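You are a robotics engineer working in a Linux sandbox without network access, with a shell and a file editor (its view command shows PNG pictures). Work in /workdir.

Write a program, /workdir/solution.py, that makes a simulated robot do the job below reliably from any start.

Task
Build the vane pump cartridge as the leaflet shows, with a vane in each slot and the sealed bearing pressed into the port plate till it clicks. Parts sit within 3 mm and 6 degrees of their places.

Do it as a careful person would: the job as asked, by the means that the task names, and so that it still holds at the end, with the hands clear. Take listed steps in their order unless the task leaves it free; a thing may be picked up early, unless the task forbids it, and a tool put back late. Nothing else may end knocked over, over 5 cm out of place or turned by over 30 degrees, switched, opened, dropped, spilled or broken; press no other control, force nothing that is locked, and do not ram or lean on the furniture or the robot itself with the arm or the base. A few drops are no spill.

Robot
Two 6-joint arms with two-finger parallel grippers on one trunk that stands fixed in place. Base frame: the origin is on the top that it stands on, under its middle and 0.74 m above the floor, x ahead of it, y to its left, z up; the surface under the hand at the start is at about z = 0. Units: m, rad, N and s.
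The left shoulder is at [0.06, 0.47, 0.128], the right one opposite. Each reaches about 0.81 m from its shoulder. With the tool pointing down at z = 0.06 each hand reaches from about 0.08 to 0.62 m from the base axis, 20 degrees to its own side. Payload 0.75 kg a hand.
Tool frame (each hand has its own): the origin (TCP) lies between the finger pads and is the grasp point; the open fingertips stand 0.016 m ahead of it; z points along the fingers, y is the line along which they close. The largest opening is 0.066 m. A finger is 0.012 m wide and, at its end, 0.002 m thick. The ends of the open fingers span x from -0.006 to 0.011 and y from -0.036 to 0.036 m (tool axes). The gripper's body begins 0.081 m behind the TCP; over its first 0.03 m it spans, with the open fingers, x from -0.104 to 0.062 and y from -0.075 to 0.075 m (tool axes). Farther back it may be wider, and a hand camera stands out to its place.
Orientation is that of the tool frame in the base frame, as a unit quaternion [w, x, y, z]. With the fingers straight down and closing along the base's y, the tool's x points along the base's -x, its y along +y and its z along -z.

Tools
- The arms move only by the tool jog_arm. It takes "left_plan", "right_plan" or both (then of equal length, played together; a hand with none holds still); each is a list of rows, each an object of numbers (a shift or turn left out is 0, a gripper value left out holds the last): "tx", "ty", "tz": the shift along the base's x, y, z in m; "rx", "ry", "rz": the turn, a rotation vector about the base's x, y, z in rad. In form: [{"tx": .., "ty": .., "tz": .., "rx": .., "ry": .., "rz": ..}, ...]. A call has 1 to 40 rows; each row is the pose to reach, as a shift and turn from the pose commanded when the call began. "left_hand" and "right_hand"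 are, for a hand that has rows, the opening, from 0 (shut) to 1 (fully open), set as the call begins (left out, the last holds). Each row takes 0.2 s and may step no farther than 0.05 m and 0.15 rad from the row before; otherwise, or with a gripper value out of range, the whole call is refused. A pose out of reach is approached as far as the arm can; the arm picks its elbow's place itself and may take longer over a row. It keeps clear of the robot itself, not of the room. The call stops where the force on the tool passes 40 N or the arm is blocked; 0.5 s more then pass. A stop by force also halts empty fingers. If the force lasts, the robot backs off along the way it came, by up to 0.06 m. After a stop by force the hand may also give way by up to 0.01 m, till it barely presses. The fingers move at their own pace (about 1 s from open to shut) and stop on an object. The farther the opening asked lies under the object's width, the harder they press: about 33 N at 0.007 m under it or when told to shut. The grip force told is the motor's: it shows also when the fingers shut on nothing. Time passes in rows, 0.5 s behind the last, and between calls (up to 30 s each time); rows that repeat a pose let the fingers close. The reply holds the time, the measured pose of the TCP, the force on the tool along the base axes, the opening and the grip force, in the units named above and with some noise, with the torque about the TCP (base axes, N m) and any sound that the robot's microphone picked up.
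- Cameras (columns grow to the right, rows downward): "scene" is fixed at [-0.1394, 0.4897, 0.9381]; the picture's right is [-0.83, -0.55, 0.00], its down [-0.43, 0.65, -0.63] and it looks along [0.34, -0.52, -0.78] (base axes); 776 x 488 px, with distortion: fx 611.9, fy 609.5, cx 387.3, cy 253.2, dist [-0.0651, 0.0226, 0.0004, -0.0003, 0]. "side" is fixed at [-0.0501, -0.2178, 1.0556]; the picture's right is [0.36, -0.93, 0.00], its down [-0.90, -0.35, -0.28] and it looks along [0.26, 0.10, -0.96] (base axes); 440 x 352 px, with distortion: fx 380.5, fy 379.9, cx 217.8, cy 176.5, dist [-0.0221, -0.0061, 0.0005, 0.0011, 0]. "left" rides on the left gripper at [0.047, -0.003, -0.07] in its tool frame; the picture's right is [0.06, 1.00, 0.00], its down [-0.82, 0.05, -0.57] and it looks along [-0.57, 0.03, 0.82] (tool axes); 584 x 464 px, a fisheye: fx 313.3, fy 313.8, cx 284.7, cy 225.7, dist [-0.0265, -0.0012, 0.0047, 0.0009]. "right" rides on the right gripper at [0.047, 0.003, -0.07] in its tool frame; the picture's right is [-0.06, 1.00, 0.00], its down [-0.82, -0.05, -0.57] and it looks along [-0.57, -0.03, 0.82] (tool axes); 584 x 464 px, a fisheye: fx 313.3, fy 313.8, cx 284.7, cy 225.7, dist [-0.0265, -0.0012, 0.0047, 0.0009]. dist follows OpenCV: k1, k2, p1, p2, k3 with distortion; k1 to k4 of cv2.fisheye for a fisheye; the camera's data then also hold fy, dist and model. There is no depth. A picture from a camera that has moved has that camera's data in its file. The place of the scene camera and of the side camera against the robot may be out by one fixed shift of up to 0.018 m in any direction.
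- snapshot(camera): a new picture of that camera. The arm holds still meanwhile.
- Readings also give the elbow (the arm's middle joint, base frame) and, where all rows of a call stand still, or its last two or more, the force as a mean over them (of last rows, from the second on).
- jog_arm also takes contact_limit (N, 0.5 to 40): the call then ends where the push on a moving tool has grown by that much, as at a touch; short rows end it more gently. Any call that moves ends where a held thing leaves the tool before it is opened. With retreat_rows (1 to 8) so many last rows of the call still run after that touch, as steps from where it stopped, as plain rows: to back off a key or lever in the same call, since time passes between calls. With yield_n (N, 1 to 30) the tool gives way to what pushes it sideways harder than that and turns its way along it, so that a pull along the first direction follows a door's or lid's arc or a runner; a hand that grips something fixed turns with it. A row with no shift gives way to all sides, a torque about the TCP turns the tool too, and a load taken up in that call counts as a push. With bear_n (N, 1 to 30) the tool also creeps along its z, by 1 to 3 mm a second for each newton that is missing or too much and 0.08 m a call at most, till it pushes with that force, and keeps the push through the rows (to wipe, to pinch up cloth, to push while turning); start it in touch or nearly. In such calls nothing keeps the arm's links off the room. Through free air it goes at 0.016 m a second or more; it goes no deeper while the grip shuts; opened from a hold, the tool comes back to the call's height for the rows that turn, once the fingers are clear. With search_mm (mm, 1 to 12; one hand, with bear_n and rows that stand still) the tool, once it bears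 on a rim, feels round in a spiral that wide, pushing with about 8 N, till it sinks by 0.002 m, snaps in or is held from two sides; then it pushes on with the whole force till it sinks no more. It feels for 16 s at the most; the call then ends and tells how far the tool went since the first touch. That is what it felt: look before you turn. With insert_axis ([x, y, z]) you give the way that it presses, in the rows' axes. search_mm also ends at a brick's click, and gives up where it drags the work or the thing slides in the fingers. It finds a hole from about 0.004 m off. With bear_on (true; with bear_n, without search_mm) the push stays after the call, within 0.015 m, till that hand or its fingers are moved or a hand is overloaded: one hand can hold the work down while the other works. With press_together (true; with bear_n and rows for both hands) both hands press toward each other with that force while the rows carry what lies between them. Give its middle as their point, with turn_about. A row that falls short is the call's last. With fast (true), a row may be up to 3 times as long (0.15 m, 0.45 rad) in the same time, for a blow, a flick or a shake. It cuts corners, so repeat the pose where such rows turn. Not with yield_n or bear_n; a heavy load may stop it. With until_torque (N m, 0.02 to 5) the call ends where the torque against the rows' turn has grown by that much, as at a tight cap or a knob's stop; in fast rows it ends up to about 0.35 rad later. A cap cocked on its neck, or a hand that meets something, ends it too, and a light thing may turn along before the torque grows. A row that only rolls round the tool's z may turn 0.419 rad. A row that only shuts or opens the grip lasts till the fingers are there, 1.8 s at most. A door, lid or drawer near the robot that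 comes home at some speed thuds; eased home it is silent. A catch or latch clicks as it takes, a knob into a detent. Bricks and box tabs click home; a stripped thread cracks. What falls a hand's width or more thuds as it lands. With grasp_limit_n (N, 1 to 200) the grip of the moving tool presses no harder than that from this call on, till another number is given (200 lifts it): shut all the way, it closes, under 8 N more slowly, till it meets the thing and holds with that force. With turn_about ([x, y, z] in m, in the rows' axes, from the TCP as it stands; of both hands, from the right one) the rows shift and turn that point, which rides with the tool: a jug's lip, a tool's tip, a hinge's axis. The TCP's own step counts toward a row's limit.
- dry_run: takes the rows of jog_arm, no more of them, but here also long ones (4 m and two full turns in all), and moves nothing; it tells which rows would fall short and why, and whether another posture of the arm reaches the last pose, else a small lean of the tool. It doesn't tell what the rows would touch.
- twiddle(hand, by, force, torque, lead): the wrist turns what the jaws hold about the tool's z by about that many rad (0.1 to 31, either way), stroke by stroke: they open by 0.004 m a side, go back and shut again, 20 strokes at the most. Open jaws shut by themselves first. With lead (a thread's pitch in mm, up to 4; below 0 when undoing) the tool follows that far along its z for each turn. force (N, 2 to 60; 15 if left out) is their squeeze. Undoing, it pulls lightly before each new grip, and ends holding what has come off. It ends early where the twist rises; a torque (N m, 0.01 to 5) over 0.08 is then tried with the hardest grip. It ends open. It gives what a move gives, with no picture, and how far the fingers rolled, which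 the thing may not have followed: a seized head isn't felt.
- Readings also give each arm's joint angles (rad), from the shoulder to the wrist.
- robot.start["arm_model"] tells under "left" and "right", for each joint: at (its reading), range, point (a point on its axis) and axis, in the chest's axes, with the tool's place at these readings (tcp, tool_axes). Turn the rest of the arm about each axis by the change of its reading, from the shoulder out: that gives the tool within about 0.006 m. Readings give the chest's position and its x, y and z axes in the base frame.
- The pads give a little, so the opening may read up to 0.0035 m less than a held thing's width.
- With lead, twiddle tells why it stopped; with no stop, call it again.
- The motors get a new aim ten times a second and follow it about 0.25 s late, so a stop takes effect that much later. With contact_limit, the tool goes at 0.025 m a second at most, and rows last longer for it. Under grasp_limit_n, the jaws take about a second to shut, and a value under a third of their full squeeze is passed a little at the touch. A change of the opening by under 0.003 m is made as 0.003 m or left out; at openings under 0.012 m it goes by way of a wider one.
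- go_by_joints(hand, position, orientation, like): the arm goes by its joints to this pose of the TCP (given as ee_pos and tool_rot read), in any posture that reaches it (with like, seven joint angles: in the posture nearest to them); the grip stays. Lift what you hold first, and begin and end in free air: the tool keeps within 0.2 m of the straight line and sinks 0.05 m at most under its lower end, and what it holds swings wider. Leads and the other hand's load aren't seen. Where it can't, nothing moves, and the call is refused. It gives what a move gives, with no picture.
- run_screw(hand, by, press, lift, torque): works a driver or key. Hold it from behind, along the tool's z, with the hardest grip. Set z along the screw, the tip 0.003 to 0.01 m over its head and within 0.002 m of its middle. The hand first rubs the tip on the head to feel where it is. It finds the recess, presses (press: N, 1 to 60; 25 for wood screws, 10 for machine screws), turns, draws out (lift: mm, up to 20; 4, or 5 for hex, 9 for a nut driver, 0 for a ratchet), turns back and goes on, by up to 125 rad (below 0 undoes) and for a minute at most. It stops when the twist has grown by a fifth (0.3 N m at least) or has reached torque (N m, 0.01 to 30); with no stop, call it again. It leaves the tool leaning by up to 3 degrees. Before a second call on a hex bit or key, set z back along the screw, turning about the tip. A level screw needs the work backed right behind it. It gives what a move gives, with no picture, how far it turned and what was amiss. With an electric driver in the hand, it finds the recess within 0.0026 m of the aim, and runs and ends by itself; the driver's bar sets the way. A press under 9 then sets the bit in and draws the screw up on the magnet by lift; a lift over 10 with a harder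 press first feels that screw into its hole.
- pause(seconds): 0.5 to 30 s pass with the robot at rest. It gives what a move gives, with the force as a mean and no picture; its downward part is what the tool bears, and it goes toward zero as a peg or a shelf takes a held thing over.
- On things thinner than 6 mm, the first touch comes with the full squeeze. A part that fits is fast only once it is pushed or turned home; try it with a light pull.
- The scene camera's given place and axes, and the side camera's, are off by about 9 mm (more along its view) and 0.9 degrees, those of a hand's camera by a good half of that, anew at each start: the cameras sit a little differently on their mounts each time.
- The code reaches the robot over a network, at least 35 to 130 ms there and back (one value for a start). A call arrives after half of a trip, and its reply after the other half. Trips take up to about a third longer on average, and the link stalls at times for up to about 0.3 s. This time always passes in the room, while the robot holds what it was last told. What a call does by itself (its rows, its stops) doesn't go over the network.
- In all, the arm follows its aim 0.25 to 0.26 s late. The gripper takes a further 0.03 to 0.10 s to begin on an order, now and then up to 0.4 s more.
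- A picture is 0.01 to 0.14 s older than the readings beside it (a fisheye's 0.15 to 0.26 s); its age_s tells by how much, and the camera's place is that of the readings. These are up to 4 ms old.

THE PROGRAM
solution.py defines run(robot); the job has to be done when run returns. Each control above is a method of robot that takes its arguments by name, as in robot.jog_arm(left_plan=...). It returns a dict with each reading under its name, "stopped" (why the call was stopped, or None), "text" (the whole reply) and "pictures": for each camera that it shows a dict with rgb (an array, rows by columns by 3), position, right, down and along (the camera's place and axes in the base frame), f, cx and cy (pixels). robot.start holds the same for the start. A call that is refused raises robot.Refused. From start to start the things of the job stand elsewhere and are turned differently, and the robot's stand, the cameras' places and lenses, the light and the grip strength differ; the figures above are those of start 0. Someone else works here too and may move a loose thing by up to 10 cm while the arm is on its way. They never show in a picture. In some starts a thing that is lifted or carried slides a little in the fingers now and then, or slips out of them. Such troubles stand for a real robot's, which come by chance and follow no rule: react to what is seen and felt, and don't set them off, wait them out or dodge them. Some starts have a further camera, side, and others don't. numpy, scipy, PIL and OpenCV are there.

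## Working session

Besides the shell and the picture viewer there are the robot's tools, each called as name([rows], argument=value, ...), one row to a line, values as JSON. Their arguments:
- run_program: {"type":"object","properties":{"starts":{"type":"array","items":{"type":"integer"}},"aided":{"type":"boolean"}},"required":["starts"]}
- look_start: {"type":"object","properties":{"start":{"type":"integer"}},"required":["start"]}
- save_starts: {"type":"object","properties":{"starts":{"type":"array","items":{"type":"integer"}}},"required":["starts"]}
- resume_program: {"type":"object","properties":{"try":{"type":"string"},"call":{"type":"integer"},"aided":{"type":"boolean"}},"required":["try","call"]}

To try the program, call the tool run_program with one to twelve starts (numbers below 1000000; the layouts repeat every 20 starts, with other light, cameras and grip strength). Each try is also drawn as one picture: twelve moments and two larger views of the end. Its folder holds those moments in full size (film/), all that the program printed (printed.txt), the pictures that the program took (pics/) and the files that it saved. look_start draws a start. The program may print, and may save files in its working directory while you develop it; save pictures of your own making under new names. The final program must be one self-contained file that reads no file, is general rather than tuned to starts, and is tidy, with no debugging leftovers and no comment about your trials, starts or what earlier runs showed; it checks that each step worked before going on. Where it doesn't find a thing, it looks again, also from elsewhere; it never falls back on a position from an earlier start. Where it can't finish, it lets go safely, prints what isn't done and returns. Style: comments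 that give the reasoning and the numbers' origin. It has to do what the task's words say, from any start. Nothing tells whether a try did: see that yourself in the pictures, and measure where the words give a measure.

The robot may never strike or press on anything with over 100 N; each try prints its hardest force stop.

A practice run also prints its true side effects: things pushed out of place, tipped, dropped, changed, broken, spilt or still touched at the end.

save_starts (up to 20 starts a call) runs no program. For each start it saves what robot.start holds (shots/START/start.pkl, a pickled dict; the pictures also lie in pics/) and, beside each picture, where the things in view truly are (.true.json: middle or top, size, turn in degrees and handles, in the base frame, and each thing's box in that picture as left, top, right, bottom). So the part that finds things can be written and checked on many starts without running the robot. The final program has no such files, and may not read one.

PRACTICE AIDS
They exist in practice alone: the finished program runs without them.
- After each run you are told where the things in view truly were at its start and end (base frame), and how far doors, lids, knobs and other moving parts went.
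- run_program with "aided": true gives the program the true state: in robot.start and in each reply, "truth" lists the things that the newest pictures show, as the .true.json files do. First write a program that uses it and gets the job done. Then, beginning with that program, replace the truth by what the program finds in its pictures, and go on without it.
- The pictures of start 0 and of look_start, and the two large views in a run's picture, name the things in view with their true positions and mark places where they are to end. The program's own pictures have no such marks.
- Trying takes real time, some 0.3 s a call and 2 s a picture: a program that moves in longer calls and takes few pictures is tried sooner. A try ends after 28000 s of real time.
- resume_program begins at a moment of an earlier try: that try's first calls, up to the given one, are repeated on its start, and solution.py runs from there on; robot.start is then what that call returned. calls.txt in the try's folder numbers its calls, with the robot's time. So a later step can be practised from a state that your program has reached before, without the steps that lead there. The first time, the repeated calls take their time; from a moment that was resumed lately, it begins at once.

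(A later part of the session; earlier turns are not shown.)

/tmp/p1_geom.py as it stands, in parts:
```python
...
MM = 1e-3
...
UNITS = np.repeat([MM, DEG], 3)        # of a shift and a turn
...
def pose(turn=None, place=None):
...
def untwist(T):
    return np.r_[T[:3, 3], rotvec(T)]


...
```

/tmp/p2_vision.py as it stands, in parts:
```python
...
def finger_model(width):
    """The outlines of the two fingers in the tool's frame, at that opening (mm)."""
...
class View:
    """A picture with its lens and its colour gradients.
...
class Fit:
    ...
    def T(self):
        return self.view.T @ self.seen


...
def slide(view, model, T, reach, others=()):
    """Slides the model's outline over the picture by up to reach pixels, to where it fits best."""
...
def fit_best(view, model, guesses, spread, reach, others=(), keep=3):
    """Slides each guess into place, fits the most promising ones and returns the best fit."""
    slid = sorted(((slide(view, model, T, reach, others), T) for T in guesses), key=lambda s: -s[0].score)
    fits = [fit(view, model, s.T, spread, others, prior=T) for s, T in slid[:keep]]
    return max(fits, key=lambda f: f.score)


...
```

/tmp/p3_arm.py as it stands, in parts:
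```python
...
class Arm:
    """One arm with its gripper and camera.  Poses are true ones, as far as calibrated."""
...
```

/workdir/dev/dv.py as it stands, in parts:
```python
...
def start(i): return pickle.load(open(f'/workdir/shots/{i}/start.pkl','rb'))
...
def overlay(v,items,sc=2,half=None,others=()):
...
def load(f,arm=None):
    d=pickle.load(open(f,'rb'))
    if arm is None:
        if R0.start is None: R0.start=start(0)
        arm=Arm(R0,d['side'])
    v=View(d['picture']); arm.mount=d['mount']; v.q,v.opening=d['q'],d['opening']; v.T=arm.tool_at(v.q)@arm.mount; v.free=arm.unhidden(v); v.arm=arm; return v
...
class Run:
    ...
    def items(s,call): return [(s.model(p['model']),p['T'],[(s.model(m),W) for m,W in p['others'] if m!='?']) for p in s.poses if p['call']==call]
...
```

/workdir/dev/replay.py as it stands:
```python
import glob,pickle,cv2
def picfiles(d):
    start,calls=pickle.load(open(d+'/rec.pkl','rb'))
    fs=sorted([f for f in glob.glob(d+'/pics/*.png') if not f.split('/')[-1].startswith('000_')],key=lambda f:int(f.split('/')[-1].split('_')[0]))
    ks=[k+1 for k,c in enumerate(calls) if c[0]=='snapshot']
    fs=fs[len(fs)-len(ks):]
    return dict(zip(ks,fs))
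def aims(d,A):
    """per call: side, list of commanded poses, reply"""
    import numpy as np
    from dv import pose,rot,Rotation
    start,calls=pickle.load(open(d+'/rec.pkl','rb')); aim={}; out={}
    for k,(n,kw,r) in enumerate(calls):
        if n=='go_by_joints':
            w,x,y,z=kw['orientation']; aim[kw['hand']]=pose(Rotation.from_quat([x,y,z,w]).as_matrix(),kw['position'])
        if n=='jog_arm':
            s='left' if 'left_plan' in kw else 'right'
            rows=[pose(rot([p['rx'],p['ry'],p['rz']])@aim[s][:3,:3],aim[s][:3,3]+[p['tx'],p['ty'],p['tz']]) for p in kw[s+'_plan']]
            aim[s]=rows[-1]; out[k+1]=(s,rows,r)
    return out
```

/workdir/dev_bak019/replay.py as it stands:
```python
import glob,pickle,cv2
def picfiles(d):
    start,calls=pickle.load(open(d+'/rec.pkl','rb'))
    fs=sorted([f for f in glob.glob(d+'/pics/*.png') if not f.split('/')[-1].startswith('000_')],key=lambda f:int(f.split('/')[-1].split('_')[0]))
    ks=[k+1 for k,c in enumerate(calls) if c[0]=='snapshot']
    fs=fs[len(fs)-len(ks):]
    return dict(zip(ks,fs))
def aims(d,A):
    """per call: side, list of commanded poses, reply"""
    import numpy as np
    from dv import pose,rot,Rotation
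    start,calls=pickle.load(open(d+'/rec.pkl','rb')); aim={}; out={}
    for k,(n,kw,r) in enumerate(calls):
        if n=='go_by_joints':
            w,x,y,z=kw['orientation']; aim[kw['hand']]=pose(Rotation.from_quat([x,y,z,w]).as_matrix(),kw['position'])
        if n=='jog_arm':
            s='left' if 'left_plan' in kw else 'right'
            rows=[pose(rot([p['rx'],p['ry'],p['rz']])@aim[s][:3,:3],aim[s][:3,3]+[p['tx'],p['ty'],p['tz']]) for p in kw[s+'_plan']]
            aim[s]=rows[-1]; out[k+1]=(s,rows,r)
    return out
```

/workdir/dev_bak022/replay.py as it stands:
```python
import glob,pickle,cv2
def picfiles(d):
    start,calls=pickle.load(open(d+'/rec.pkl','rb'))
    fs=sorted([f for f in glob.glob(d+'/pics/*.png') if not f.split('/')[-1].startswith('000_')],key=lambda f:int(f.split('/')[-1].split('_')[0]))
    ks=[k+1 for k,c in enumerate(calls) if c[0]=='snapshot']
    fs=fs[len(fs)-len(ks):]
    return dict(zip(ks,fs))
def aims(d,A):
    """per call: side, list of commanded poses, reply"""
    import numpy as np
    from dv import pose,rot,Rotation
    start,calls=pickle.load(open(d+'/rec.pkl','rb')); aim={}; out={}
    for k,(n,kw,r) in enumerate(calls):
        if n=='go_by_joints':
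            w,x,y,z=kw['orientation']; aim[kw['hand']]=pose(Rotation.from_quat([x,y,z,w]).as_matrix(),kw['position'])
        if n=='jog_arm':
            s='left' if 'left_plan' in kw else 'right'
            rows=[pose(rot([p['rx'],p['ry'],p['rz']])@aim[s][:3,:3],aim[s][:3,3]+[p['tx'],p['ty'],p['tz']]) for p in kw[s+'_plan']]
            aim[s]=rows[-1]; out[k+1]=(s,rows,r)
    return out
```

```bash
cd /workdir/dev; cat dv.py; cat p3_arm.py | sed -n 1,345p
```

```text
import pickle, json, glob, time, os
for _f in ('p1_geom','p2_vision','p3_arm','p4_survey','p5_plan','p6_job'):
    _p=f'/workdir/dev/{_f}.py'
    if os.path.exists(_p): exec(compile(open(_p).read(),_p,'exec'))
from mont import mont
log=print
show=lambda *a,**k:None
FLAT,EDGE=FLAT_VANE,EDGEWISE_VANE
np.set_printoptions(suppress=True,precision=2,linewidth=170)
def start(i): return pickle.load(open(f'/workdir/shots/{i}/start.pkl','rb'))
def truth(i):
    th={}
    for f in glob.glob(f'/workdir/shots/{i}/pics/*.true.json'):
        for t in json.load(open(f))['things']: th[(t['name'],tuple(t['centre']))]=t
    return list(th.values())
def overlay(v,items,sc=2,half=None,others=()):
    im=cv2.resize(v.rgb[...,::-1],None,fx=sc,fy=sc,interpolation=cv2.INTER_CUBIC); U=[]
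    for k,(m,T) in enumerate(items):
        P,uv,n=visible_edges(v,m,T,[o for o in list(items)+list(others) if o[1] is not T]); U.append(uv)
        for p in uv: cv2.circle(im,tuple(np.round((p+.5)*sc-.5).astype(int)),1,[(0,0,255),(255,0,255),(0,255,255),(255,255,0)][k%4],-1)
    if half:
        uv=U[0] if len(U[0]) else np.array([[292,232]]); c=np.round((uv.min(0)+uv.max(0))/2*sc).astype(int); H=half*sc
        im=cv2.copyMakeBorder(im,H,H,H,H,cv2.BORDER_CONSTANT)[c[1]:c[1]+2*H,c[0]:c[0]+2*H]
    return im
FX={0:(.24,0),3:(.24,0),5:(.24,-.1),11:(.29,-.05),13:(.24,.05),15:(.24,.1),19:(.29,.1),9:(.29,.15),12:(.29,.15),16:(.29,.15),17:(.29,.15),18:(.29,.15)}
class R0: start=None
def load(f,arm=None):
    d=pickle.load(open(f,'rb'))
    if arm is None:
        if R0.start is None: R0.start=start(0)
        arm=Arm(R0,d['side'])
    v=View(d['picture']); arm.mount=d['mount']; v.q,v.opening=d['q'],d['opening']; v.T=arm.tool_at(v.q)@arm.mount; v.free=arm.unhidden(v); v.arm=arm; return v
def bundle(build,p0,views,poses,free,rounds=(3,2,1.5),others=None):
    """refine params 'free' of build(p) and per-view poses"""
    p=dict(p0); poses=list(poses)
    for r in rounds:
        m=build(p); data=[]
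        for i,(v,T) in enumerate(zip(views,poses)):
            eye=inverse(inverse(v.T)@T)[:3,3]/MM; E=m.outline(eye)
            P,uv,n=visible_edges(v,m,T,others[i] if others else ())
            idx=np.array([np.argmin(((E[:,:3]*MM-x)**2).sum(1)) for x in P]); off,w=v.nearest_edges(uv,n,r)
            data.append((v,inverse(v.T)@T,eye,idx,n,(uv*n).sum(1)+off,w))
        def res(x):
            q=dict(p); q.update({k:p[k]+x[i] for i,k in enumerate(free)}); mm=build(q); o=len(free)
            return np.concatenate([((v.project(apply(C@twist(x[o+6*i:o+6*i+6]*np.repeat([MM,DEG],3)),mm.outline(eye)[idx,:3]*MM))*n).sum(1)-t)*w for i,(v,C,eye,idx,n,t,w) in enumerate(data)]+[x[:o]*.1])
        s=least_squares(res,np.zeros(len(free)+6*len(views)),loss='cauchy',f_scale=.5,max_nfev=8)
        p.update({k:p[k]+s.x[i] for i,k in enumerate(free)}); o=len(free)
        poses=[T@twist(s.x[o+6*i:o+6*i+6]*np.repeat([MM,DEG],3)) for i,T in enumerate(poses)]
        print('cost %.1f'%s.cost,{k:round(float(p[k]),2) for k in free})
    return p,poses
from replay import picfiles
class Run:
    def __init__(s,name):
        s.d=glob.glob(f'/workdir/runs/{name}*')[0]; s.start,s.calls=pickle.load(open(s.d+'/rec.pkl','rb')); s.PF=picfiles(s.d); s.poses=pickle.load(open(s.d+'/poses.pkl','rb'))
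        if R0.start is None: R0.start=start(0)
    def view(s,call):
        e=next(p for p in s.poses if p['call']==call); pic=dict(s.calls[call-1][2]['pictures'][e['side']]); pic['rgb']=cv2.imread(s.PF[call])[...,::-1].copy()
        v=View(pic); a=Arm(R0,e['side']); a.mount,a.errors=e['mount'],e['errors']; v.arm,v.q,v.opening,v.T,v.call=a,e['q'],e['opening'],e['cam'],call; v.free=a.unhidden(v); return v
    def items(s,call): return [(s.model(p['model']),p['T'],[(s.model(m),W) for m,W in p['others'] if m!='?']) for p in s.poses if p['call']==call]
    def model(s,m):
        if isinstance(m,str): return globals()[m]
        return Group([Thing(globals()[k],T) for k,T in m])
def job_at(f):
    d=pickle.load(open(f,'rb')); things={}
    if R0.start is None: R0.start=start(0)
    job=Job(R0)
    for k,v in d['things'].items():
        things[k]=Thing(globals()[v['model']],v['T'])
    arms={a.side:a for a in job.arms}
    unpack=lambda o:([unpack(x) for x in o] if isinstance(o,list) else things[o[1]] if isinstance(o,tuple) and o[0]=='thing' else arms[o[1]] if isinstance(o,tuple) and o[0]=='arm' else o)
    vars(job).update({k:unpack(v) for k,v in d['job'].items()})
    for s,a in arms.items(): vars(a).update(d['arms'][s]); a.reply=d['replies'][s]
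    return job
def raw_view(R,job,call):
    """any snapshot of a run, posed with the job's calibration"""
    side=R.calls[call-1][1]['camera']; arm=next(a for a in job.arms if a.side==side)
    arm.reply=next(c[2] for c in R.calls[:call][::-1] if c[0]!='snapshot' and not isinstance(c[2],str) and side+'_ee_pos' in c[2])
    pic=dict(R.calls[call-1][2]['pictures'][side]); pic['rgb']=cv2.imread(R.PF[call])[...,::-1].copy()
    v=View(pic); v.q,v.opening,v.arm,v.T,v.call=arm.q,arm.opening,arm,arm.tool@arm.mount,call; v.free=arm.unhidden(v); return v

# --------------------------------------------------------------------------------------
# The arms
# --------------------------------------------------------------------------------------

# Link sizes and joint ranges as robot.start["arm_model"] gives them.
UPPER_ARM, ELBOW_OFFSET, FOREARM, HAND = 0.3, 0.05955, 0.3, 0.1998
FULL_REACH = np.hypot(UPPER_ARM, ELBOW_OFFSET) + FOREARM
JOINT_LOW = np.array([-3.054, -1.815, 0.035, -3.054, -1.833, -3.054])
JOINT_HIGH = np.array([3.054, 1.222, 3.107, 3.054, 2.199, 3.054])
# A joint's reading falls short of its command by the sag under the arm's weight and by half
# its friction band; both measured by coming to one pose from either side (degrees, a joint;
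# SAG and BAND_GROWTH per N m).
SAG = np.array([0, 0.155, 0.19, 0, 0, 0]) * DEG
BAND = np.array([0.19, 0.21, 0.21, 0.16, 0.08, 0.32]) * DEG
BAND_GROWTH = np.array([0, 0.063, 0.063, 0, 0, 0]) * DEG
MAX_OPENING = 66.0
TIP = np.array([2.6, 0, 16]) * MM                 # the middle of the fingers' ends, in the tool's frame
PADS = shift(*TIP - [0, 0, 7 * MM])               # the middle of what they grip with
DOWN = pose(np.diag([-1.0, 1.0, -1.0]))           # fingers down, the camera looking along +x


class Setback(Exception):
    """A step went wrong in a way that starting it afresh may mend."""


class Unfinished(Exception):
    """The job can't be finished."""


def turn_y(a):
    c, s = np.cos(a), np.sin(a)
    return np.array([[c, 0, s], [0, 1, 0], [-s, 0, c]])


def turn_z(a):
    c, s = np.cos(a), np.sin(a)
    return np.array([[c, -s, 0], [s, c, 0], [0, 0, 1]])


def off_the_mast(T, distance=0.2):
    """T moved out to that distance from the mast; at 0.2 m the hand can turn freely."""
    return shift(*(T[:2, 3] * max(min(distance, 0.2) / norm(T[:2, 3]) - 1, 0))) @ T


class Arm:
    """One arm with its gripper and camera.  Poses are true ones, as far as calibrated."""

    def __init__(self, robot, side):
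        self.robot, self.side = robot, side
        self.sense = 1 if side == "right" else -1          # the left arm's upright axes are mirrored
        self.shoulder = np.array([0.06, -0.47 * self.sense, 0.128])
        self.reply = robot.start
        self.aim = self.read_pose()                        # the pose last commanded
        self.errors = np.zeros(16)                         # see joint_errors and tool_at
        self.mount = inverse(self.aim) @ View(robot.start["pictures"][side]).T
        self.heard = ""
        self.wanted = self.q                               # the joint readings last asked for
        self.heading = np.zeros(6)                         # the way each joint last turned, -1 to 1
        self.lead, self.landings = np.zeros(6), 0          # what landing here has shown the command to lack
        self.intent, self.snags = self.aim, []             # where it is to work, and where that has failed

    # ---- kinematics

    def links(self, q):
        """Joint places, joint axes and the tool's pose at joint angles q."""
        base = turn_z(self.sense * q[0])
        fore = base @ turn_y(q[1] + q[2])
        rolled = fore @ turn_z(self.sense * q[3])
        hand = rolled @ turn_y(q[4])
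        elbow = self.shoulder + base @ turn_y(q[1]) @ [ELBOW_OFFSET, 0, UPPER_ARM]
        wrist = elbow + FOREARM * fore[:, 2]
        axes = [self.sense * UP, base[:, 1], base[:, 1], self.sense * fore[:, 2], rolled[:, 1], self.sense * hand[:, 2]]
        return (np.array([self.shoulder, self.shoulder, elbow, wrist, wrist, wrist]), np.array(axes),
                pose(hand @ turn_z(self.sense * q[5]), wrist + HAND * hand[:, 2]))

    def forward(self, q):
        return self.links(q)[2]

    def stretch(self, T):
        return norm(T[:3, 3] - HAND * T[:3, 2] - self.shoulder)

    def backward(self, T):
        """The joint angles for a tool pose, elbow up; out of reach, those that come nearest."""
        wrist = T[:3, 3] - HAND * T[:3, 2] - self.shoulder
        upper, d = FULL_REACH - FOREARM, min(norm(wrist), FULL_REACH - 0.002)
        bend = np.arccos((d * d - upper ** 2 - FOREARM ** 2) / (2 * upper * FOREARM))
        kink = np.arctan2(ELBOW_OFFSET, UPPER_ARM)
        lift = (np.arctan2(np.hypot(*wrist[:2]), wrist[2]) - kink
                - np.arctan2(FOREARM * np.sin(bend), upper + FOREARM * np.cos(bend)))
        swing = np.arctan2(wrist[1], wrist[0])
        R = (turn_z(swing) @ turn_y(lift + bend + kink)).T @ T[:3, :3]
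        return np.array([self.sense * swing, lift, bend + kink, self.sense * np.arctan2(R[1, 2], R[0, 2]),
                         np.arccos(np.clip(R[2, 2], -1, 1)), self.sense * np.arctan2(R[2, 1], -R[2, 0])])

    def weight_torques(self, q):
        """Guessed at 0.8 kg a link; the factors fitted to these torques make up for the guess."""
        places, axes, tool = self.links(q)
        middles = [(places[1] + places[2]) / 2, (places[2] + places[3]) / 2, (places[3] + tool[:3, 3]) / 2]
        torques = np.zeros(6)
        for j, first in ((1, 0), (2, 1), (3, 2), (4, 2)):
            lever = sum(middles[first:]) - (3 - first) * places[j]
            torques[j] = 0.8 * 9.81 * (lever[0] * axes[j, 1] - lever[1] * axes[j, 0])
        return torques

    def joint_errors(self, q, errors):
        """True minus read joint angles: an offset each, and four joints' give under the weight."""
        return errors[:6] + np.r_[0, errors[6:10], 0] * self.weight_torques(q)

    def tool_at(self, q, errors=None):
        errors = self.errors if errors is None else errors
        return self.forward(q + self.joint_errors(q, errors)) @ twist(errors[10:])

    def joints_for(self, T):
        """The readings at which the tool is truly at T."""
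        q = self.backward(T @ inverse(twist(self.errors[10:])))
        return q - self.joint_errors(q - self.joint_errors(q, self.errors), self.errors)

    def reaches(self, T):
        """Whether T is in reach, with room for corrections and away from a straight wrist."""
        if self.stretch(T) > FULL_REACH - 0.008:
            return False
        q = self.joints_for(T)
        return bool(np.all(q > JOINT_LOW + 0.1) and np.all(q < JOINT_HIGH - 0.1) and q[4] > 0.35 and q[2] > 0.5)

    def pulled_in(self, T):
        """T, or if it is out of reach the nearest pose at its height that is not."""
        for _ in range(3):              # the wrist bends only so far
            q = self.backward(T)
            T = pose(rot(min(JOINT_HIGH[4] - 0.12 - q[4], 0) * self.links(q)[1][4]) @ T[:3, :3], T[:3, 3])
        wrist = T[:3, 3] - HAND * T[:3, 2] - self.shoulder
        keep = np.sqrt(max((FULL_REACH - 0.014) ** 2 - wrist[2] ** 2, 0.01)) / norm(wrist[:2])
        return shift(*(min(keep - 1, 0) * wrist[:2])) @ T

    def raised(self, T, height):
        """T, higher by that much (m), as far as the arm can."""
        T = shift(z=height) @ T
        return T if self.reaches(T) else self.pulled_in(T)

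    # ---- readings

    def receive(self, reply):
        self.reply = reply
        self.heard += str(reply.get("heard", ""))

    def read_pose(self):
        w, x, y, z = self.reply[self.side + "_tool_rot"]
        return pose(Rotation.from_quat([x, y, z, w]).as_matrix(), self.reply[self.side + "_ee_pos"])

    @property
    def q(self):
        return self.backward(self.read_pose())

    @property
    def tool(self):
        return self.tool_at(self.q)

    @property
    def opening(self):
        return self.reply[self.side + "_grip_width"] / MM

    # ---- moving

    def take_command(self):
        """Commands the present pose outright, as rows only count from the last command."""
        self.aim = self.read_pose()
        try:
            self.receive(self.robot.go_by_joints(
                hand=self.side, position=self.reply[self.side + "_ee_pos"],
                orientation=self.reply[self.side + "_tool_rot"], like=self.reply[self.side + "_joint angles"]))
        except self.robot.Refused:
            pass                        # the command is then the pose that was reached, to some millimetres
        self.wanted = self.q

    def call(self, aims, **options):
        """One jog_arm through the given commanded poses; tells why, if it ended early."""
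        rows = [dict(zip(("tx", "ty", "tz", "rx", "ry", "rz"),
                         map(float, np.r_[T[:3, 3] - self.aim[:3, 3], rotvec(T @ inverse(self.aim))]))) for T in aims]
        try:
            self.receive(self.robot.jog_arm(**{self.side + "_plan": rows}, **options))
        except self.robot.Refused as refusal:
            raise Setback(refusal) from None
        self.aim = aims[-1]
        stopped = self.reply["stopped"] or next((key for key in self.reply if "out of reach" in key), None)
        if stopped:
            self.take_command()
        return stopped

    def command_for(self, q):
        """The pose to command so that the joints come to read q."""
        self.heading = np.clip(self.heading + (q - self.wanted) / (0.15 * DEG), -1, 1)
        self.wanted = q
        torques = self.weight_torques(q)
        return self.forward(q - SAG * torques + (BAND + BAND_GROWTH * abs(torques)) * self.heading + self.lead)

    def follow(self, path, hold=1):
        """Goes through the joint readings in path, one a row."""
        aims = [self.aim]
        for q in path:
            a, b = aims[-1], self.command_for(q)
            n = int(max(norm(b[:3, 3] - a[:3, 3]) / 0.048, norm(rotvec(b @ inverse(a))) / 0.145)) + 1
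            aims += [blend(a, b, (k + 1) / n) for k in range(n)]
        aims = aims[1:] + aims[-1:] * hold
        while aims:
            # A row's turn is counted from the call's start and has to stay under half a turn.
            n = next((k for k, T in enumerate(aims[:40]) if norm(rotvec(T @ inverse(self.aim))) > 2.9), 40)
            stopped = self.call(aims[:n])
            if stopped:
                raise Setback(stopped)
            aims = aims[n:]

    @property
    def target(self):
        return self.tool_at(self.wanted)

    def swing(self, a, b, step):
        """Joint readings from pose a to b, starting and ending gently, clear of the mast.  The
        hand turns about the upright, so what it holds stays level, and that way round in which
        the last joint has room."""
        qa, qb = self.joints_for(a), self.joints_for(b)
        yaws = [np.arctan2(-T[0, 1], T[1, 1]) for T in (a, b)]
        turn = self.sense * ((qb - qa)[0] - (qb - qa)[5])
        turn += wrap(yaws[1] - yaws[0] - turn)
        leans = [spin(-yaw) @ T for yaw, T in zip(yaws, (a, b))]
        n = int(1.5 * max(norm(b[:3, 3] - a[:3, 3]) / step, abs(qb - qa).max() / min(0.16, 6 * step))) + 1
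        path = []
        for t in np.arange(1, n) / n:
            t = t * t * (3 - 2 * t)
            T = spin(yaws[0] + t * turn) @ blend(*leans, t)
            T[:3, 3] = a[:3, 3] + t * (b[:3, 3] - a[:3, 3])
            q = self.joints_for(self.pulled_in(off_the_mast(T, min(norm(a[:2, 3]), norm(b[:2, 3])))))
            even = qa[5] + t * (qb[5] - qa[5])
            path.append(np.r_[q[:5], np.clip(even + wrap(q[5] - even), -2.98, 2.98)])
        return path + [qb]

    def move(self, *goals, step=0.04, hold=2):
        """Goes through the goals at up to step metres a row."""
        poses = [self.target, *goals]
        self.lead, self.landings = np.zeros(6), 0
        self.follow([q for a, b in zip(poses, poses[1:]) if norm(untwist(inverse(a) @ b)) > 1e-4
                     for q in self.swing(a, b, step)] or [self.wanted], hold)

    def travel(self, goal, height, step=0.04):
        """Goes to goal with the fingertips at that height or more on the way."""
        ends = [self.raised(T, max(height - apply(T, TIP)[2], 0)) for T in (self.target, goal)]
        self.move(ends[0], off_the_mast(ends[0]), off_the_mast(ends[1]), ends[1], goal, step=step)

    def straight(self, a, b):
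        """Joint readings from a to b in even rows of about 4 mm: the arm follows these
        smoothly, while it ignores much shorter ones or jumps at them."""
        n = max(round(norm(b[:3, 3] - a[:3, 3]) / 0.004), 1)
        return [self.joints_for(blend(a, b, (k + 1) / n)) for k in range(n)]

    def glide(self, dz, hold=1):
        """Goes straight up by dz (mm), or down."""
        self.follow(self.straight(self.target, shift(z=dz * MM) @ self.target), hold)

    def lag(self):
        """How far (mm) the hand is above where it is wanted."""
        return (self.tool - self.target)[2, 3] / MM

    def sink(self, depth, give=8):
        """Goes down by depth (mm), or till it is held up by give (mm).  The arm pushes with
        about 2 N for each millimetre that it is held up."""
        free = self.lag()
        while depth > 1 and self.lag() - free < give:
            step = min(depth if depth < 11 else 8, give + 3 - max(self.lag() - free, 0))
            depth -= step
            self.glide(-step)
            log('  sink %.1f lag %.1f' % (step, self.lag() - free), (self.tool - self.target)[:2, 3] / MM, self.reply[self.side + '_force'])

    def feel(self):
        """Feels round for the hole that the held part has just missed, and follows it down."""
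        if not self.call([self.aim] * 2, bear_n=5, search_mm=4, insert_axis=[0, 0, -1]):
            self.take_command()         # the search has moved the command, by an unknown amount

    def rise(self, height):
        """Takes the push off, and goes up by height (mm) from where the hand is."""
        top = self.target[2, 3] + (height + max(self.lag(), 0)) * MM

        def go():
            way = top - self.target[2, 3]
            self.follow([self.joints_for(self.raised(self.target, z)) for z in np.linspace(0, way, max(round(way / 0.004), 1) + 1)[1:]], hold=0)

        try:
            go()
        except Setback:             # coming off a thing that was pressed counts as losing it
            go()

    def land(self, T, rise):
        """Comes down on T from rise (mm) above it.

        Friction makes small corrections hit or miss, but the same approach ends about 0.5 mm
        from the same place.  So each correction is a new landing, the joints that rest on the way
        down coming from one side each time.
        """
        top, here = shift(z=rise * MM) @ T, self.target
        up = shift(z=max(top[2, 3] - here[2, 3], 0)) @ here
        q = self.joints_for(top)
        hook = [q - t * np.array([1.0, 0, 0, 0.6, 0, 1.5]) * DEG for t in (1, 1, 0.5, 0, 0)]
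        path = self.swing(here, up, 0.015) if up[2, 3] > here[2, 3] else []
        if norm(untwist(inverse(up) @ top) / UNITS) > 6:
            path += self.swing(up, top, 0.02)
        self.follow(path + hook + self.straight(top, T), hold=2)
        log('  land', self.landings, (self.tool - T)[:3, 3] / MM)
        if norm((self.tool - T)[:3, 3]) > 0.012:
            self.take_command()
            raise Setback("something is in the hand's way")
        # The lead is the mean of what the landings lacked; load and friction make up to 1.5 degrees.
        self.landings += 1
        self.lead = np.clip(self.lead + (self.wanted - self.q) / (self.landings + 0.2), -1.5 * DEG, 1.5 * DEG)

    def grip(self, opening, rows=6):
        """Sets the opening (mm), the arm holding still."""
        self.call([self.aim] * rows, **{self.side + "_hand": float(np.clip(opening / MAX_OPENING, 0, 1))})

    # ---- looking

    def facing(self, point, yaw, lean, distance, angle=21 * DEG):
        """The tool pose from which the camera sees the point at that distance, and at that
        angle from the tool's axis.  At 21 degrees the picture is clearest of the fingers."""
        R = (spin(yaw) @ pitch(lean) @ DOWN)[:3, :3]
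        return pose(R, point - R @ (distance * np.array([-np.sin(angle), 0, np.cos(angle)]) + self.mount[:3, 3]))

    def look(self):
        """A picture from the hand's camera, with the fingers masked."""
        view = View(self.robot.snapshot(camera=self.side)["pictures"][self.side])
        view.q, view.opening = self.q, self.opening
        view.arm, view.T = self, self.tool @ self.mount
        view.free = self.unhidden(view)
        return view

    def unhidden(self, view):
        """False on the fingers, and outside the lens's circle."""
        hidden = np.zeros((view.h, view.w), np.uint8)
        for s in (1, -1):
            corners = (np.array(FINGER) + [0, 1.023 * view.opening / 2, 0]) * [1, s, 1] * MM
            for hull in (corners[:8], corners[4:]):
                between = np.concatenate([hull[:, None] * t + hull[None] * (1 - t) for t in (0.2, 0.5, 1)]).reshape(-1, 3)
                uv = view.project(apply(inverse(self.mount), between))
                cv2.fillConvexPoly(hidden, cv2.convexHull(np.round(uv).astype(np.int32)), 1)
        v, u = np.ogrid[:view.h, :view.w]
        hidden[np.hypot(u - view.c[0], v - view.c[1]) > 322] = 1
        return cv2.dilate(hidden, cv2.getStructuringElement(cv2.MORPH_ELLIPSE, (7, 7))) == 0
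```

View /workdir/runs/044_start102/pics/003_right.png

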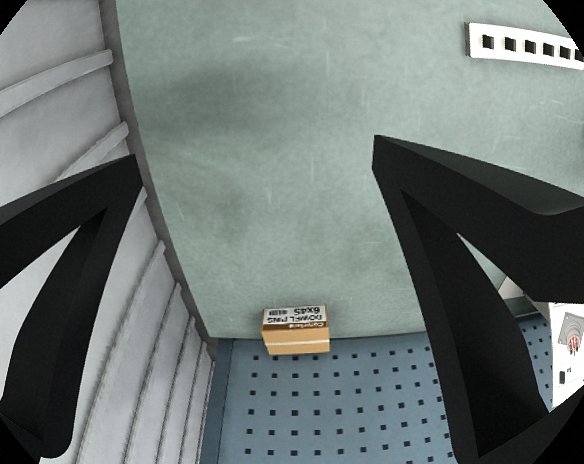

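```bash
cd /workdir/dev; cat > t60.py <<'EOF'
from dv import *
import sys
from replay import picfiles
def first_snap(d,side):
    st,calls=pickle.load(open(d+'/rec.pkl','rb')); PF=picfiles(d)
    class R: start=st
    R.start=dict(st); R.start['pictures']={k:dict(v) for k,v in st['pictures'].items()}
    for s in ('left','right'):
        R.start['pictures'][s]['rgb']=cv2.imread(d+f'/pics/000_{s}.png')[...,::-1].copy()
    arm=Arm(R,side)
    for k,c in enumerate(calls):
        if c[0]=='snapshot' and c[1]['camera']==side:
            pic=dict(c[2]['pictures'][side]); pic['rgb']=cv2.imread(PF[k+1])[...,::-1].copy()
            v=View(pic); v.T=arm.mount
            return arm,v
    v=View(R.start['pictures'][side]); v.T=arm.mount
    return arm,v
if __name__=='__main__':
    d='/workdir/runs/044_start102'
    ims=[]
    for side in ('right','left'):
        arm,v=first_snap(d,side)
        print(side,'given mount',arm.mount[:3,3]/MM, v.f, v.c)
        fingers=finger_model(arm.opening)
        guesses=[pose(None,d*MM*arm.mount[:3,2]) for d in range(-16,17,4)]
        for g in guesses:
            s=slide(v,fingers,g,45); print('%.2f'%s.score, s.T[:3,3]/MM)
        f=fit_best(v,fingers,guesses,(6,6,6,.3,.3,.3),45); print(f.score,untwist(f.T)/UNITS)
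        ims.append(overlay(v,[(fingers,f.T),(fingers,np.eye(4))],1))
    cv2.imwrite('/tmp/a.png',np.hstack(ims))
EOF
python3 t60.py; for d in ../runs/0[2-4]*; do grep -h "mount" $d/log.txt 2>/dev/null| head -2 | tr '\n' ' '; echo $(basename $d); done | grep mount | cut -c1-120 | awk '{k=$NF; sub(/.*_/,"",k); if(!(k in s)){s[k]=1; print}}'
```

```text
right given mount [ 47.85   2.67 -69.09] [313.3 313.8] [284.7 225.7]
0.48 [ 11.83  -6.16 -11.29]
0.51 [10.68 -5.87 -6.9 ]
0.48 [ 8.5  -5.12 -3.41]
0.43 [ 8.52 -4.98  1.79]
0.45 [ 6.68 -4.19  5.48]
0.41 [ 5.71 -3.72  9.78]
0.32 [ 4.88 -3.44 14.1 ]
0.29 [ 0.45 -1.64 15.92]
0.31 [-1.07 -0.93 19.76]
0.45775468626707916 [10.02 -7.41 -2.83  0.13  0.29 -0.23]
left given mount [ 47.96  -2.63 -69.49] [313.3 313.8] [284.7 225.7]
0.33 [  7.89  -6.59 -14.65]
0.35 [  5.76  -5.65 -11.07]
0.40 [ 2.49 -0.58 -8.76]
0.42 [ 0.72  0.42 -4.92]
0.53 [-0.82  0.78 -0.85]
0.57 [-2.5  -0.1   3.09]
0.78 [-4.07 -0.83  7.08]
0.61 [-5.5  -0.51 11.12]
0.56 [-7.02  0.42 15.03]
0.9913445974932696 [-4.19 -1.55  8.15  0.45 -0.04 -0.36]
[3] mount [ 40.92  -1.26 -62.94] [6] mount [ 50.48  -3.31 -78.31] 021_start21
[3] mount [ 47.31   1.98 -71.3 ] [6] mount [ 39.54  -2.56 -64.9 ] 021_start22
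[3] mount [ 46.77  -1.31 -79.19] [6] mount [ 56.07   0.9  -76.45] 021_start24
[3] mount [ 42.35   4.48 -61.53] [6] mount [ 45.88  -4.   -80.78] 021_start26
[3] mount [ 48.28   9.36 -74.39] [6] mount [ 37.    -0.88 -64.85] 021_start27
[3] mount [ 48.91   5.22 -71.33] [6] mount [ 51.58  -7.26 -74.6 ] 021_start31
[3] mount [ 56.45   3.21 -81.45] [6] mount [ 45.91  -4.29 -69.07] 022_start28
[3] mount [ 44.6   0.3 -65.3] [6] mount [ 47.87  -5.35 -71.88] 022_start30
[3] mount [ 46.97   2.   -77.91] [6] mount [ 45.42  -0.58 -64.68] 022_start32
[3] mount [ 55.38   3.35 -81.41] [6] mount [ 49.55  -5.6  -75.15] 022_start33
[3] mount [ 52.99   4.45 -79.96] [6] mount [ 44.13  -8.89 -70.32] 022_start34
[3] mount [ 53.09   0.57 -72.54] [6] mount [ 48.96  -3.94 -67.84] 022_start35
[3] mount [ 44.22   1.09 -65.65] [6] mount [ 52.69  -3.23 -69.79] 023_start36
[3] mount [ 50.25   6.03 -69.69] [6] mount [ 46.31  -5.7  -73.28] 023_start37
[3] mount [ 51.51   8.04 -78.79] [6] mount [ 49.05  -0.21 -75.57] 023_start38
[3] mount [ 49.24   4.13 -70.16] [6] mount [ 43.69   0.56 -58.43] 023_start42
[3] mount [ 43.2    2.37 -66.21] [6] mount [ 50.77  -7.37 -74.87] 024_start40
[3] mount [ 42.16   0.16 -63.64] [6] mount [ 55.11   0.07 -73.64] 024_start41
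[3] mount [ 41.96  -1.74 -72.26] [6] mount [ 37.77  -8.03 -66.56] 024_start43
[3] mount [ 50.3    4.81 -76.28] [6] mount [ 47.18  -4.66 -65.33] 024_start45
[3] mount [ 42.94   2.46 -69.11] [6] mount [ 53.28  -3.6  -77.14] 026_start44
[3] mount [ 49.82   4.95 -74.9 ] [6] mount [ 44.54  -2.45 -68.44] 026_start46
[3] mount [ 49.69  -0.15 -73.2 ] [6] mount [ 44.54  -0.94 -72.1 ] 026_start47
[3] mount [ 50.13  -0.79 -75.28] [6] mount [ 53.82  -3.76 -75.48] 026_start49
[3] mount [ 45.29   1.99 -63.41] [6] mount [ 57.83  -2.7  -79.97] 026_start50
[3] mount [ 42.25   5.5  -65.54] [6] mount [ 42.62  -3.13 -66.71] 026_start51
[3] mount [ 45.     4.91 -76.15] [6] mount [ 45.09  -0.6  -73.15] 027_start60
[3] mount [ 39.7    3.42 -64.38] [6] mount [ 51.68  -0.91 -73.77] 027_start63
[3] mount [ 52.75   8.11 -70.15] [6] mount [ 44.56  -0.92 -69.46] 027_start65
[3] mount [ 48.85   6.77 -77.61] [6] mount [ 46.35  -3.7  -76.75] 027_start70
[3] mount [ 46.93   7.26 -76.72] [6] mount [ 50.63  -0.9  -78.37] 027_start72
[3] mount [ 47.13   0.13 -67.78] [6] mount [ 50.95  -4.88 -73.93] 027_start74
[3] mount [ 44.92   3.97 -75.17] [6] mount [ 47.38  -3.63 -71.42] 027_start75
[3] mount [ 46.93  -1.56 -76.12] [6] mount [ 41.72  -2.18 -74.47] 027_start76
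[3] mount [ 47.19   0.45 -72.57] [6] mount [ 52.56  -2.78 -72.61] 027_start78
[3] mount [ 41.16   2.75 -67.54] [6] mount [ 45.99  -0.29 -67.13] 027_start79
[3] mount [ 48.57   0.08 -71.94] [6] mount [ 47.13   0.67 -69.32] 029_start71
[3] mount [ 49.46   5.72 -75.04] [6] mount [ 40.95  -3.8  -65.06] 034_start80
[3] mount [ 38.71   2.18 -62.31] [6] mount [ 49.03  -2.47 -68.84] 034_start81
[3] mount [ 46.54   6.03 -69.36] [6] mount [ 48.49  -1.64 -73.96] 034_start82
[3] mount [ 47.62   2.19 -67.72] [6] mount [ 48.45  -3.19 -69.62] 034_start83
[3] mount [ 48.34   2.06 -67.42] [6] mount [ 56.44  -1.62 -76.99] 034_start85
[3] mount [ 49.54   8.38 -70.59] [6] mount [ 47.87  -6.42 -77.23] 034_start91
[3] mount [ 36.82   3.52 -52.1 ] [6] mount [ 45.2    1.78 -63.51] 037_start84
[3] mount [ 44.1   -2.   -74.23] [6] mount [ 46.91  -1.8  -72.95] 037_start86
[3] mount [ 44.3   -5.46 -76.35] [6] mount [ 54.42  -0.29 -75.59] 037_start87
[3] mount [ 46.52   3.4  -65.41] [6] mount [ 44.62  -0.58 -70.17] 037_start88
[3] mount [ 43.49   0.06 -60.87] [6] mount [ 51.01  -2.08 -75.9 ] 037_start89
[3] mount [ 44.59  -2.01 -66.02] [6] mount [ 42.6   -5.91 -71.26] 037_start93
[3] mount [ 41.05   0.5  -70.26] [6] mount [ 56.19  -8.28 -68.32] 044_start100
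[3] mount [ 43.14   1.63 -76.57] [6] mount [ 40.66   2.93 -65.17] 044_start101
[3] mount [ 50.2    5.41 -68.64] [6] mount [ 49.95  -2.97 -72.86] 044_start103
[3] mount [ 48.06   3.87 -68.18] [6] mount [ 40.91  -1.4  -66.17] 044_start104
[3] mount [ 44.53   2.8  -67.22] [6] mount [ 48.3   -8.48 -70.47] 044_start105
```

View /tmp/a.png

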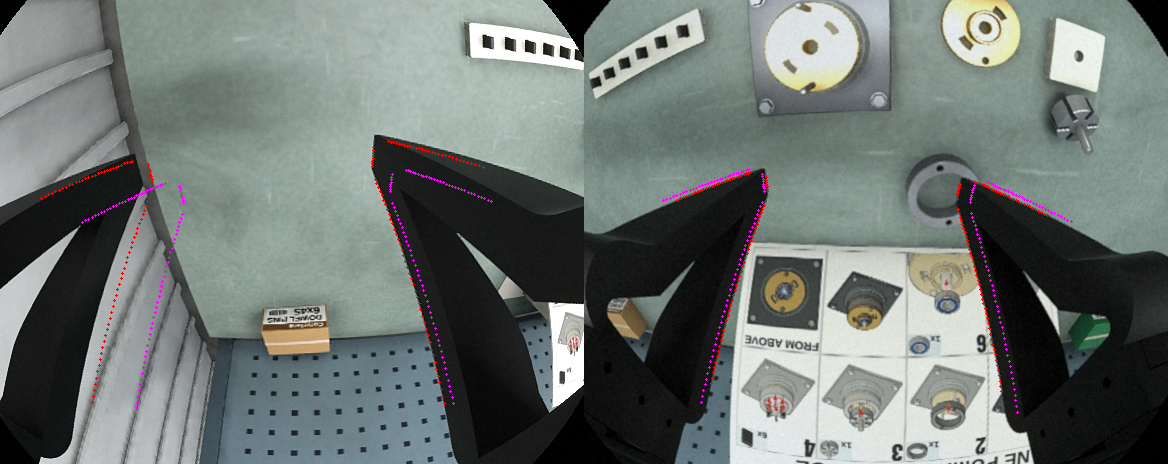

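```bash
df -h /workdir | tail -1; du -sh /workdir/shots/3 /workdir/runs /workdir/shots; ls /workdir/shots
```

```text
/dev/vda        252G  6.3G   75G   8% /
4.6M	/workdir/shots/3
4.8G	/workdir/runs
88M	/workdir/shots
0
1
10
11
12
13
14
15
16
17
18
19
2
3
4
5
6
7
8
9
```

save_starts(starts=[200,201,202,203,204,205,206,207,208,209,210,211,212,213,214,215,216,217,218,219])

```text
shots/200: start.pkl, pics/000_scene.true.json, pics/000_right.true.json, pics/000_left.true.json, pics/000_side.true.json
shots/201: start.pkl, pics/000_scene.true.json, pics/000_right.true.json, pics/000_left.true.json, pics/000_side.true.json
shots/202: start.pkl, pics/000_scene.true.json, pics/000_right.true.json, pics/000_left.true.json, pics/000_side.true.json
shots/203: start.pkl, pics/000_scene.true.json, pics/000_right.true.json, pics/000_left.true.json, pics/000_side.true.json
shots/204: start.pkl, pics/000_scene.true.json, pics/000_right.true.json, pics/000_left.true.json, pics/000_side.true.json
shots/205: start.pkl, pics/000_scene.true.json, pics/000_right.true.json, pics/000_left.true.json, pics/000_side.true.json
shots/206: start.pkl, pics/000_scene.true.json, pics/000_right.true.json, pics/000_left.true.json, pics/000_side.true.json
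shots/207: start.pkl, pics/000_scene.true.json, pics/000_right.true.json, pics/000_left.true.json, pics/000_side.true.json
shots/208: start.pkl, pics/000_scene.true.json, pics/000_right.true.json, pics/000_left.true.json, pics/000_side.true.json
shots/209: start.pkl, pics/000_scene.true.json, pics/000_right.true.json, pics/000_left.true.json, pics/000_side.true.json
shots/210: start.pkl, pics/000_scene.true.json, pics/000_right.true.json, pics/000_left.true.json, pics/000_side.true.json
shots/211: start.pkl, pics/000_scene.true.json, pics/000_right.true.json, pics/000_left.true.json, pics/000_side.true.json
shots/212: start.pkl, pics/000_scene.true.json, pics/000_right.true.json, pics/000_left.true.json, pics/000_side.true.json
shots/213: start.pkl, pics/000_scene.true.json, pics/000_right.true.json, pics/000_left.true.json, pics/000_side.true.json
shots/214: start.pkl, pics/000_scene.true.json, pics/000_right.true.json, pics/000_left.true.json, pics/000_side.true.json
shots/215: start.pkl, pics/000_scene.true.json, pics/000_right.true.json, pics/000_left.true.json, pics/000_side.true.json
shots/216: start.pkl, pics/000_scene.true.json, pics/000_right.true.json, pics/000_left.true.json, pics/000_side.true.json
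shots/217: start.pkl, pics/000_scene.true.json, pics/000_right.true.json, pics/000_left.true.json, pics/000_side.true.json
shots/218: start.pkl, pics/000_scene.true.json, pics/000_right.true.json, pics/000_left.true.json, pics/000_side.true.json
shots/219: start.pkl, pics/000_scene.true.json, pics/000_right.true.json, pics/000_left.true.json, pics/000_side.true.json
```

save_starts(starts=[220,221,222,223,224,225,226,227,228,229,230,231,232,233,234,235,236,237,238,239])

```text
shots/220: start.pkl, pics/000_scene.true.json, pics/000_right.true.json, pics/000_left.true.json, pics/000_side.true.json
shots/221: start.pkl, pics/000_scene.true.json, pics/000_right.true.json, pics/000_left.true.json, pics/000_side.true.json
shots/222: start.pkl, pics/000_scene.true.json, pics/000_right.true.json, pics/000_left.true.json, pics/000_side.true.json
shots/223: start.pkl, pics/000_scene.true.json, pics/000_right.true.json, pics/000_left.true.json, pics/000_side.true.json
shots/224: start.pkl, pics/000_scene.true.json, pics/000_right.true.json, pics/000_left.true.json, pics/000_side.true.json
shots/225: start.pkl, pics/000_scene.true.json, pics/000_right.true.json, pics/000_left.true.json, pics/000_side.true.json
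shots/226: start.pkl, pics/000_scene.true.json, pics/000_right.true.json, pics/000_left.true.json, pics/000_side.true.json
shots/227: start.pkl, pics/000_scene.true.json, pics/000_right.true.json, pics/000_left.true.json, pics/000_side.true.json
shots/228: start.pkl, pics/000_scene.true.json, pics/000_right.true.json, pics/000_left.true.json, pics/000_side.true.json
shots/229: start.pkl, pics/000_scene.true.json, pics/000_right.true.json, pics/000_left.true.json, pics/000_side.true.json
shots/230: start.pkl, pics/000_scene.true.json, pics/000_right.true.json, pics/000_left.true.json, pics/000_side.true.json
shots/231: start.pkl, pics/000_scene.true.json, pics/000_right.true.json, pics/000_left.true.json, pics/000_side.true.json
shots/232: start.pkl, pics/000_scene.true.json, pics/000_right.true.json, pics/000_left.true.json, pics/000_side.true.json
shots/233: start.pkl, pics/000_scene.true.json, pics/000_right.true.json, pics/000_left.true.json, pics/000_side.true.json
shots/234: start.pkl, pics/000_scene.true.json, pics/000_right.true.json, pics/000_left.true.json, pics/000_side.true.json
shots/235: start.pkl, pics/000_scene.true.json, pics/000_right.true.json, pics/000_left.true.json, pics/000_side.true.json
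shots/236: start.pkl, pics/000_scene.true.json, pics/000_right.true.json, pics/000_left.true.json, pics/000_side.true.json
shots/237: start.pkl, pics/000_scene.true.json, pics/000_right.true.json, pics/000_left.true.json, pics/000_side.true.json
shots/238: start.pkl, pics/000_scene.true.json, pics/000_right.true.json, pics/000_left.true.json, pics/000_side.true.json
shots/239: start.pkl, pics/000_scene.true.json, pics/000_right.true.json, pics/000_left.true.json, pics/000_side.true.json
```

save_starts(starts=[240,241,242,243,244,245,246,247,248,249,250,251,252,253,254,255,256,257,258,259])

```text
shots/240: start.pkl, pics/000_scene.true.json, pics/000_right.true.json, pics/000_left.true.json, pics/000_side.true.json
shots/241: start.pkl, pics/000_scene.true.json, pics/000_right.true.json, pics/000_left.true.json, pics/000_side.true.json
shots/242: start.pkl, pics/000_scene.true.json, pics/000_right.true.json, pics/000_left.true.json, pics/000_side.true.json
shots/243: start.pkl, pics/000_scene.true.json, pics/000_right.true.json, pics/000_left.true.json, pics/000_side.true.json
shots/244: start.pkl, pics/000_scene.true.json, pics/000_right.true.json, pics/000_left.true.json, pics/000_side.true.json
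shots/245: start.pkl, pics/000_scene.true.json, pics/000_right.true.json, pics/000_left.true.json, pics/000_side.true.json
shots/246: start.pkl, pics/000_scene.true.json, pics/000_right.true.json, pics/000_left.true.json, pics/000_side.true.json
shots/247: start.pkl, pics/000_scene.true.json, pics/000_right.true.json, pics/000_left.true.json, pics/000_side.true.json
shots/248: start.pkl, pics/000_scene.true.json, pics/000_right.true.json, pics/000_left.true.json, pics/000_side.true.json
shots/249: start.pkl, pics/000_scene.true.json, pics/000_right.true.json, pics/000_left.true.json, pics/000_side.true.json
shots/250: start.pkl, pics/000_scene.true.json, pics/000_right.true.json, pics/000_left.true.json, pics/000_side.true.json
shots/251: start.pkl, pics/000_scene.true.json, pics/000_right.true.json, pics/000_left.true.json, pics/000_side.true.json
shots/252: start.pkl, pics/000_scene.true.json, pics/000_right.true.json, pics/000_left.true.json, pics/000_side.true.json
shots/253: start.pkl, pics/000_scene.true.json, pics/000_right.true.json, pics/000_left.true.json, pics/000_side.true.json
shots/254: start.pkl, pics/000_scene.true.json, pics/000_right.true.json, pics/000_left.true.json, pics/000_side.true.json
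shots/255: start.pkl, pics/000_scene.true.json, pics/000_right.true.json, pics/000_left.true.json, pics/000_side.true.json
shots/256: start.pkl, pics/000_scene.true.json, pics/000_right.true.json, pics/000_left.true.json, pics/000_side.true.json
shots/257: start.pkl, pics/000_scene.true.json, pics/000_right.true.json, pics/000_left.true.json, pics/000_side.true.json
shots/258: start.pkl, pics/000_scene.true.json, pics/000_right.true.json, pics/000_left.true.json, pics/000_side.true.json
shots/259: start.pkl, pics/000_scene.true.json, pics/000_right.true.json, pics/000_left.true.json, pics/000_side.true.json
```

save_starts(starts=[260,261,262,263,264,265,266,267,268,269,270,271,272,273,274,275,276,277,278,279])

```text
shots/260: start.pkl, pics/000_scene.true.json, pics/000_right.true.json, pics/000_left.true.json, pics/000_side.true.json
shots/261: start.pkl, pics/000_scene.true.json, pics/000_right.true.json, pics/000_left.true.json, pics/000_side.true.json
shots/262: start.pkl, pics/000_scene.true.json, pics/000_right.true.json, pics/000_left.true.json, pics/000_side.true.json
shots/263: start.pkl, pics/000_scene.true.json, pics/000_right.true.json, pics/000_left.true.json, pics/000_side.true.json
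shots/264: start.pkl, pics/000_scene.true.json, pics/000_right.true.json, pics/000_left.true.json, pics/000_side.true.json
shots/265: start.pkl, pics/000_scene.true.json, pics/000_right.true.json, pics/000_left.true.json, pics/000_side.true.json
shots/266: start.pkl, pics/000_scene.true.json, pics/000_right.true.json, pics/000_left.true.json, pics/000_side.true.json
shots/267: start.pkl, pics/000_scene.true.json, pics/000_right.true.json, pics/000_left.true.json, pics/000_side.true.json
shots/268: start.pkl, pics/000_scene.true.json, pics/000_right.true.json, pics/000_left.true.json, pics/000_side.true.json
shots/269: start.pkl, pics/000_scene.true.json, pics/000_right.true.json, pics/000_left.true.json, pics/000_side.true.json
shots/270: start.pkl, pics/000_scene.true.json, pics/000_right.true.json, pics/000_left.true.json, pics/000_side.true.json
shots/271: start.pkl, pics/000_scene.true.json, pics/000_right.true.json, pics/000_left.true.json, pics/000_side.true.json
shots/272: start.pkl, pics/000_scene.true.json, pics/000_right.true.json, pics/000_left.true.json, pics/000_side.true.json
shots/273: start.pkl, pics/000_scene.true.json, pics/000_right.true.json, pics/000_left.true.json, pics/000_side.true.json
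shots/274: start.pkl, pics/000_scene.true.json, pics/000_right.true.json, pics/000_left.true.json, pics/000_side.true.json
shots/275: start.pkl, pics/000_scene.true.json, pics/000_right.true.json, pics/000_left.true.json, pics/000_side.true.json
shots/276: start.pkl, pics/000_scene.true.json, pics/000_right.true.json, pics/000_left.true.json, pics/000_side.true.json
shots/277: start.pkl, pics/000_scene.true.json, pics/000_right.true.json, pics/000_left.true.json, pics/000_side.true.json
shots/278: start.pkl, pics/000_scene.true.json, pics/000_right.true.json, pics/000_left.true.json, pics/000_side.true.json
shots/279: start.pkl, pics/000_scene.true.json, pics/000_right.true.json, pics/000_left.true.json, pics/000_side.true.json
```

save_starts(starts=[280,281,282,283,284,285,286,287,288,289,290,291,292,293,294,295,296,297,298,299])

```text
shots/280: start.pkl, pics/000_scene.true.json, pics/000_right.true.json, pics/000_left.true.json, pics/000_side.true.json
shots/281: start.pkl, pics/000_scene.true.json, pics/000_right.true.json, pics/000_left.true.json, pics/000_side.true.json
shots/282: start.pkl, pics/000_scene.true.json, pics/000_right.true.json, pics/000_left.true.json, pics/000_side.true.json
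shots/283: start.pkl, pics/000_scene.true.json, pics/000_right.true.json, pics/000_left.true.json, pics/000_side.true.json
shots/284: start.pkl, pics/000_scene.true.json, pics/000_right.true.json, pics/000_left.true.json, pics/000_side.true.json
shots/285: start.pkl, pics/000_scene.true.json, pics/000_right.true.json, pics/000_left.true.json, pics/000_side.true.json
shots/286: start.pkl, pics/000_scene.true.json, pics/000_right.true.json, pics/000_left.true.json, pics/000_side.true.json
shots/287: start.pkl, pics/000_scene.true.json, pics/000_right.true.json, pics/000_left.true.json, pics/000_side.true.json
shots/288: start.pkl, pics/000_scene.true.json, pics/000_right.true.json, pics/000_left.true.json, pics/000_side.true.json
shots/289: start.pkl, pics/000_scene.true.json, pics/000_right.true.json, pics/000_left.true.json, pics/000_side.true.json
shots/290: start.pkl, pics/000_scene.true.json, pics/000_right.true.json, pics/000_left.true.json, pics/000_side.true.json
shots/291: start.pkl, pics/000_scene.true.json, pics/000_right.true.json, pics/000_left.true.json, pics/000_side.true.json
shots/292: start.pkl, pics/000_scene.true.json, pics/000_right.true.json, pics/000_left.true.json, pics/000_side.true.json
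shots/293: start.pkl, pics/000_scene.true.json, pics/000_right.true.json, pics/000_left.true.json, pics/000_side.true.json
shots/294: start.pkl, pics/000_scene.true.json, pics/000_right.true.json, pics/000_left.true.json, pics/000_side.true.json
shots/295: start.pkl, pics/000_scene.true.json, pics/000_right.true.json, pics/000_left.true.json, pics/000_side.true.json
shots/296: start.pkl, pics/000_scene.true.json, pics/000_right.true.json, pics/000_left.true.json, pics/000_side.true.json
shots/297: start.pkl, pics/000_scene.true.json, pics/000_right.true.json, pics/000_left.true.json, pics/000_side.true.json
shots/298: start.pkl, pics/000_scene.true.json, pics/000_right.true.json, pics/000_left.true.json, pics/000_side.true.json
shots/299: start.pkl, pics/000_scene.true.json, pics/000_right.true.json, pics/000_left.true.json, pics/000_side.true.json
```

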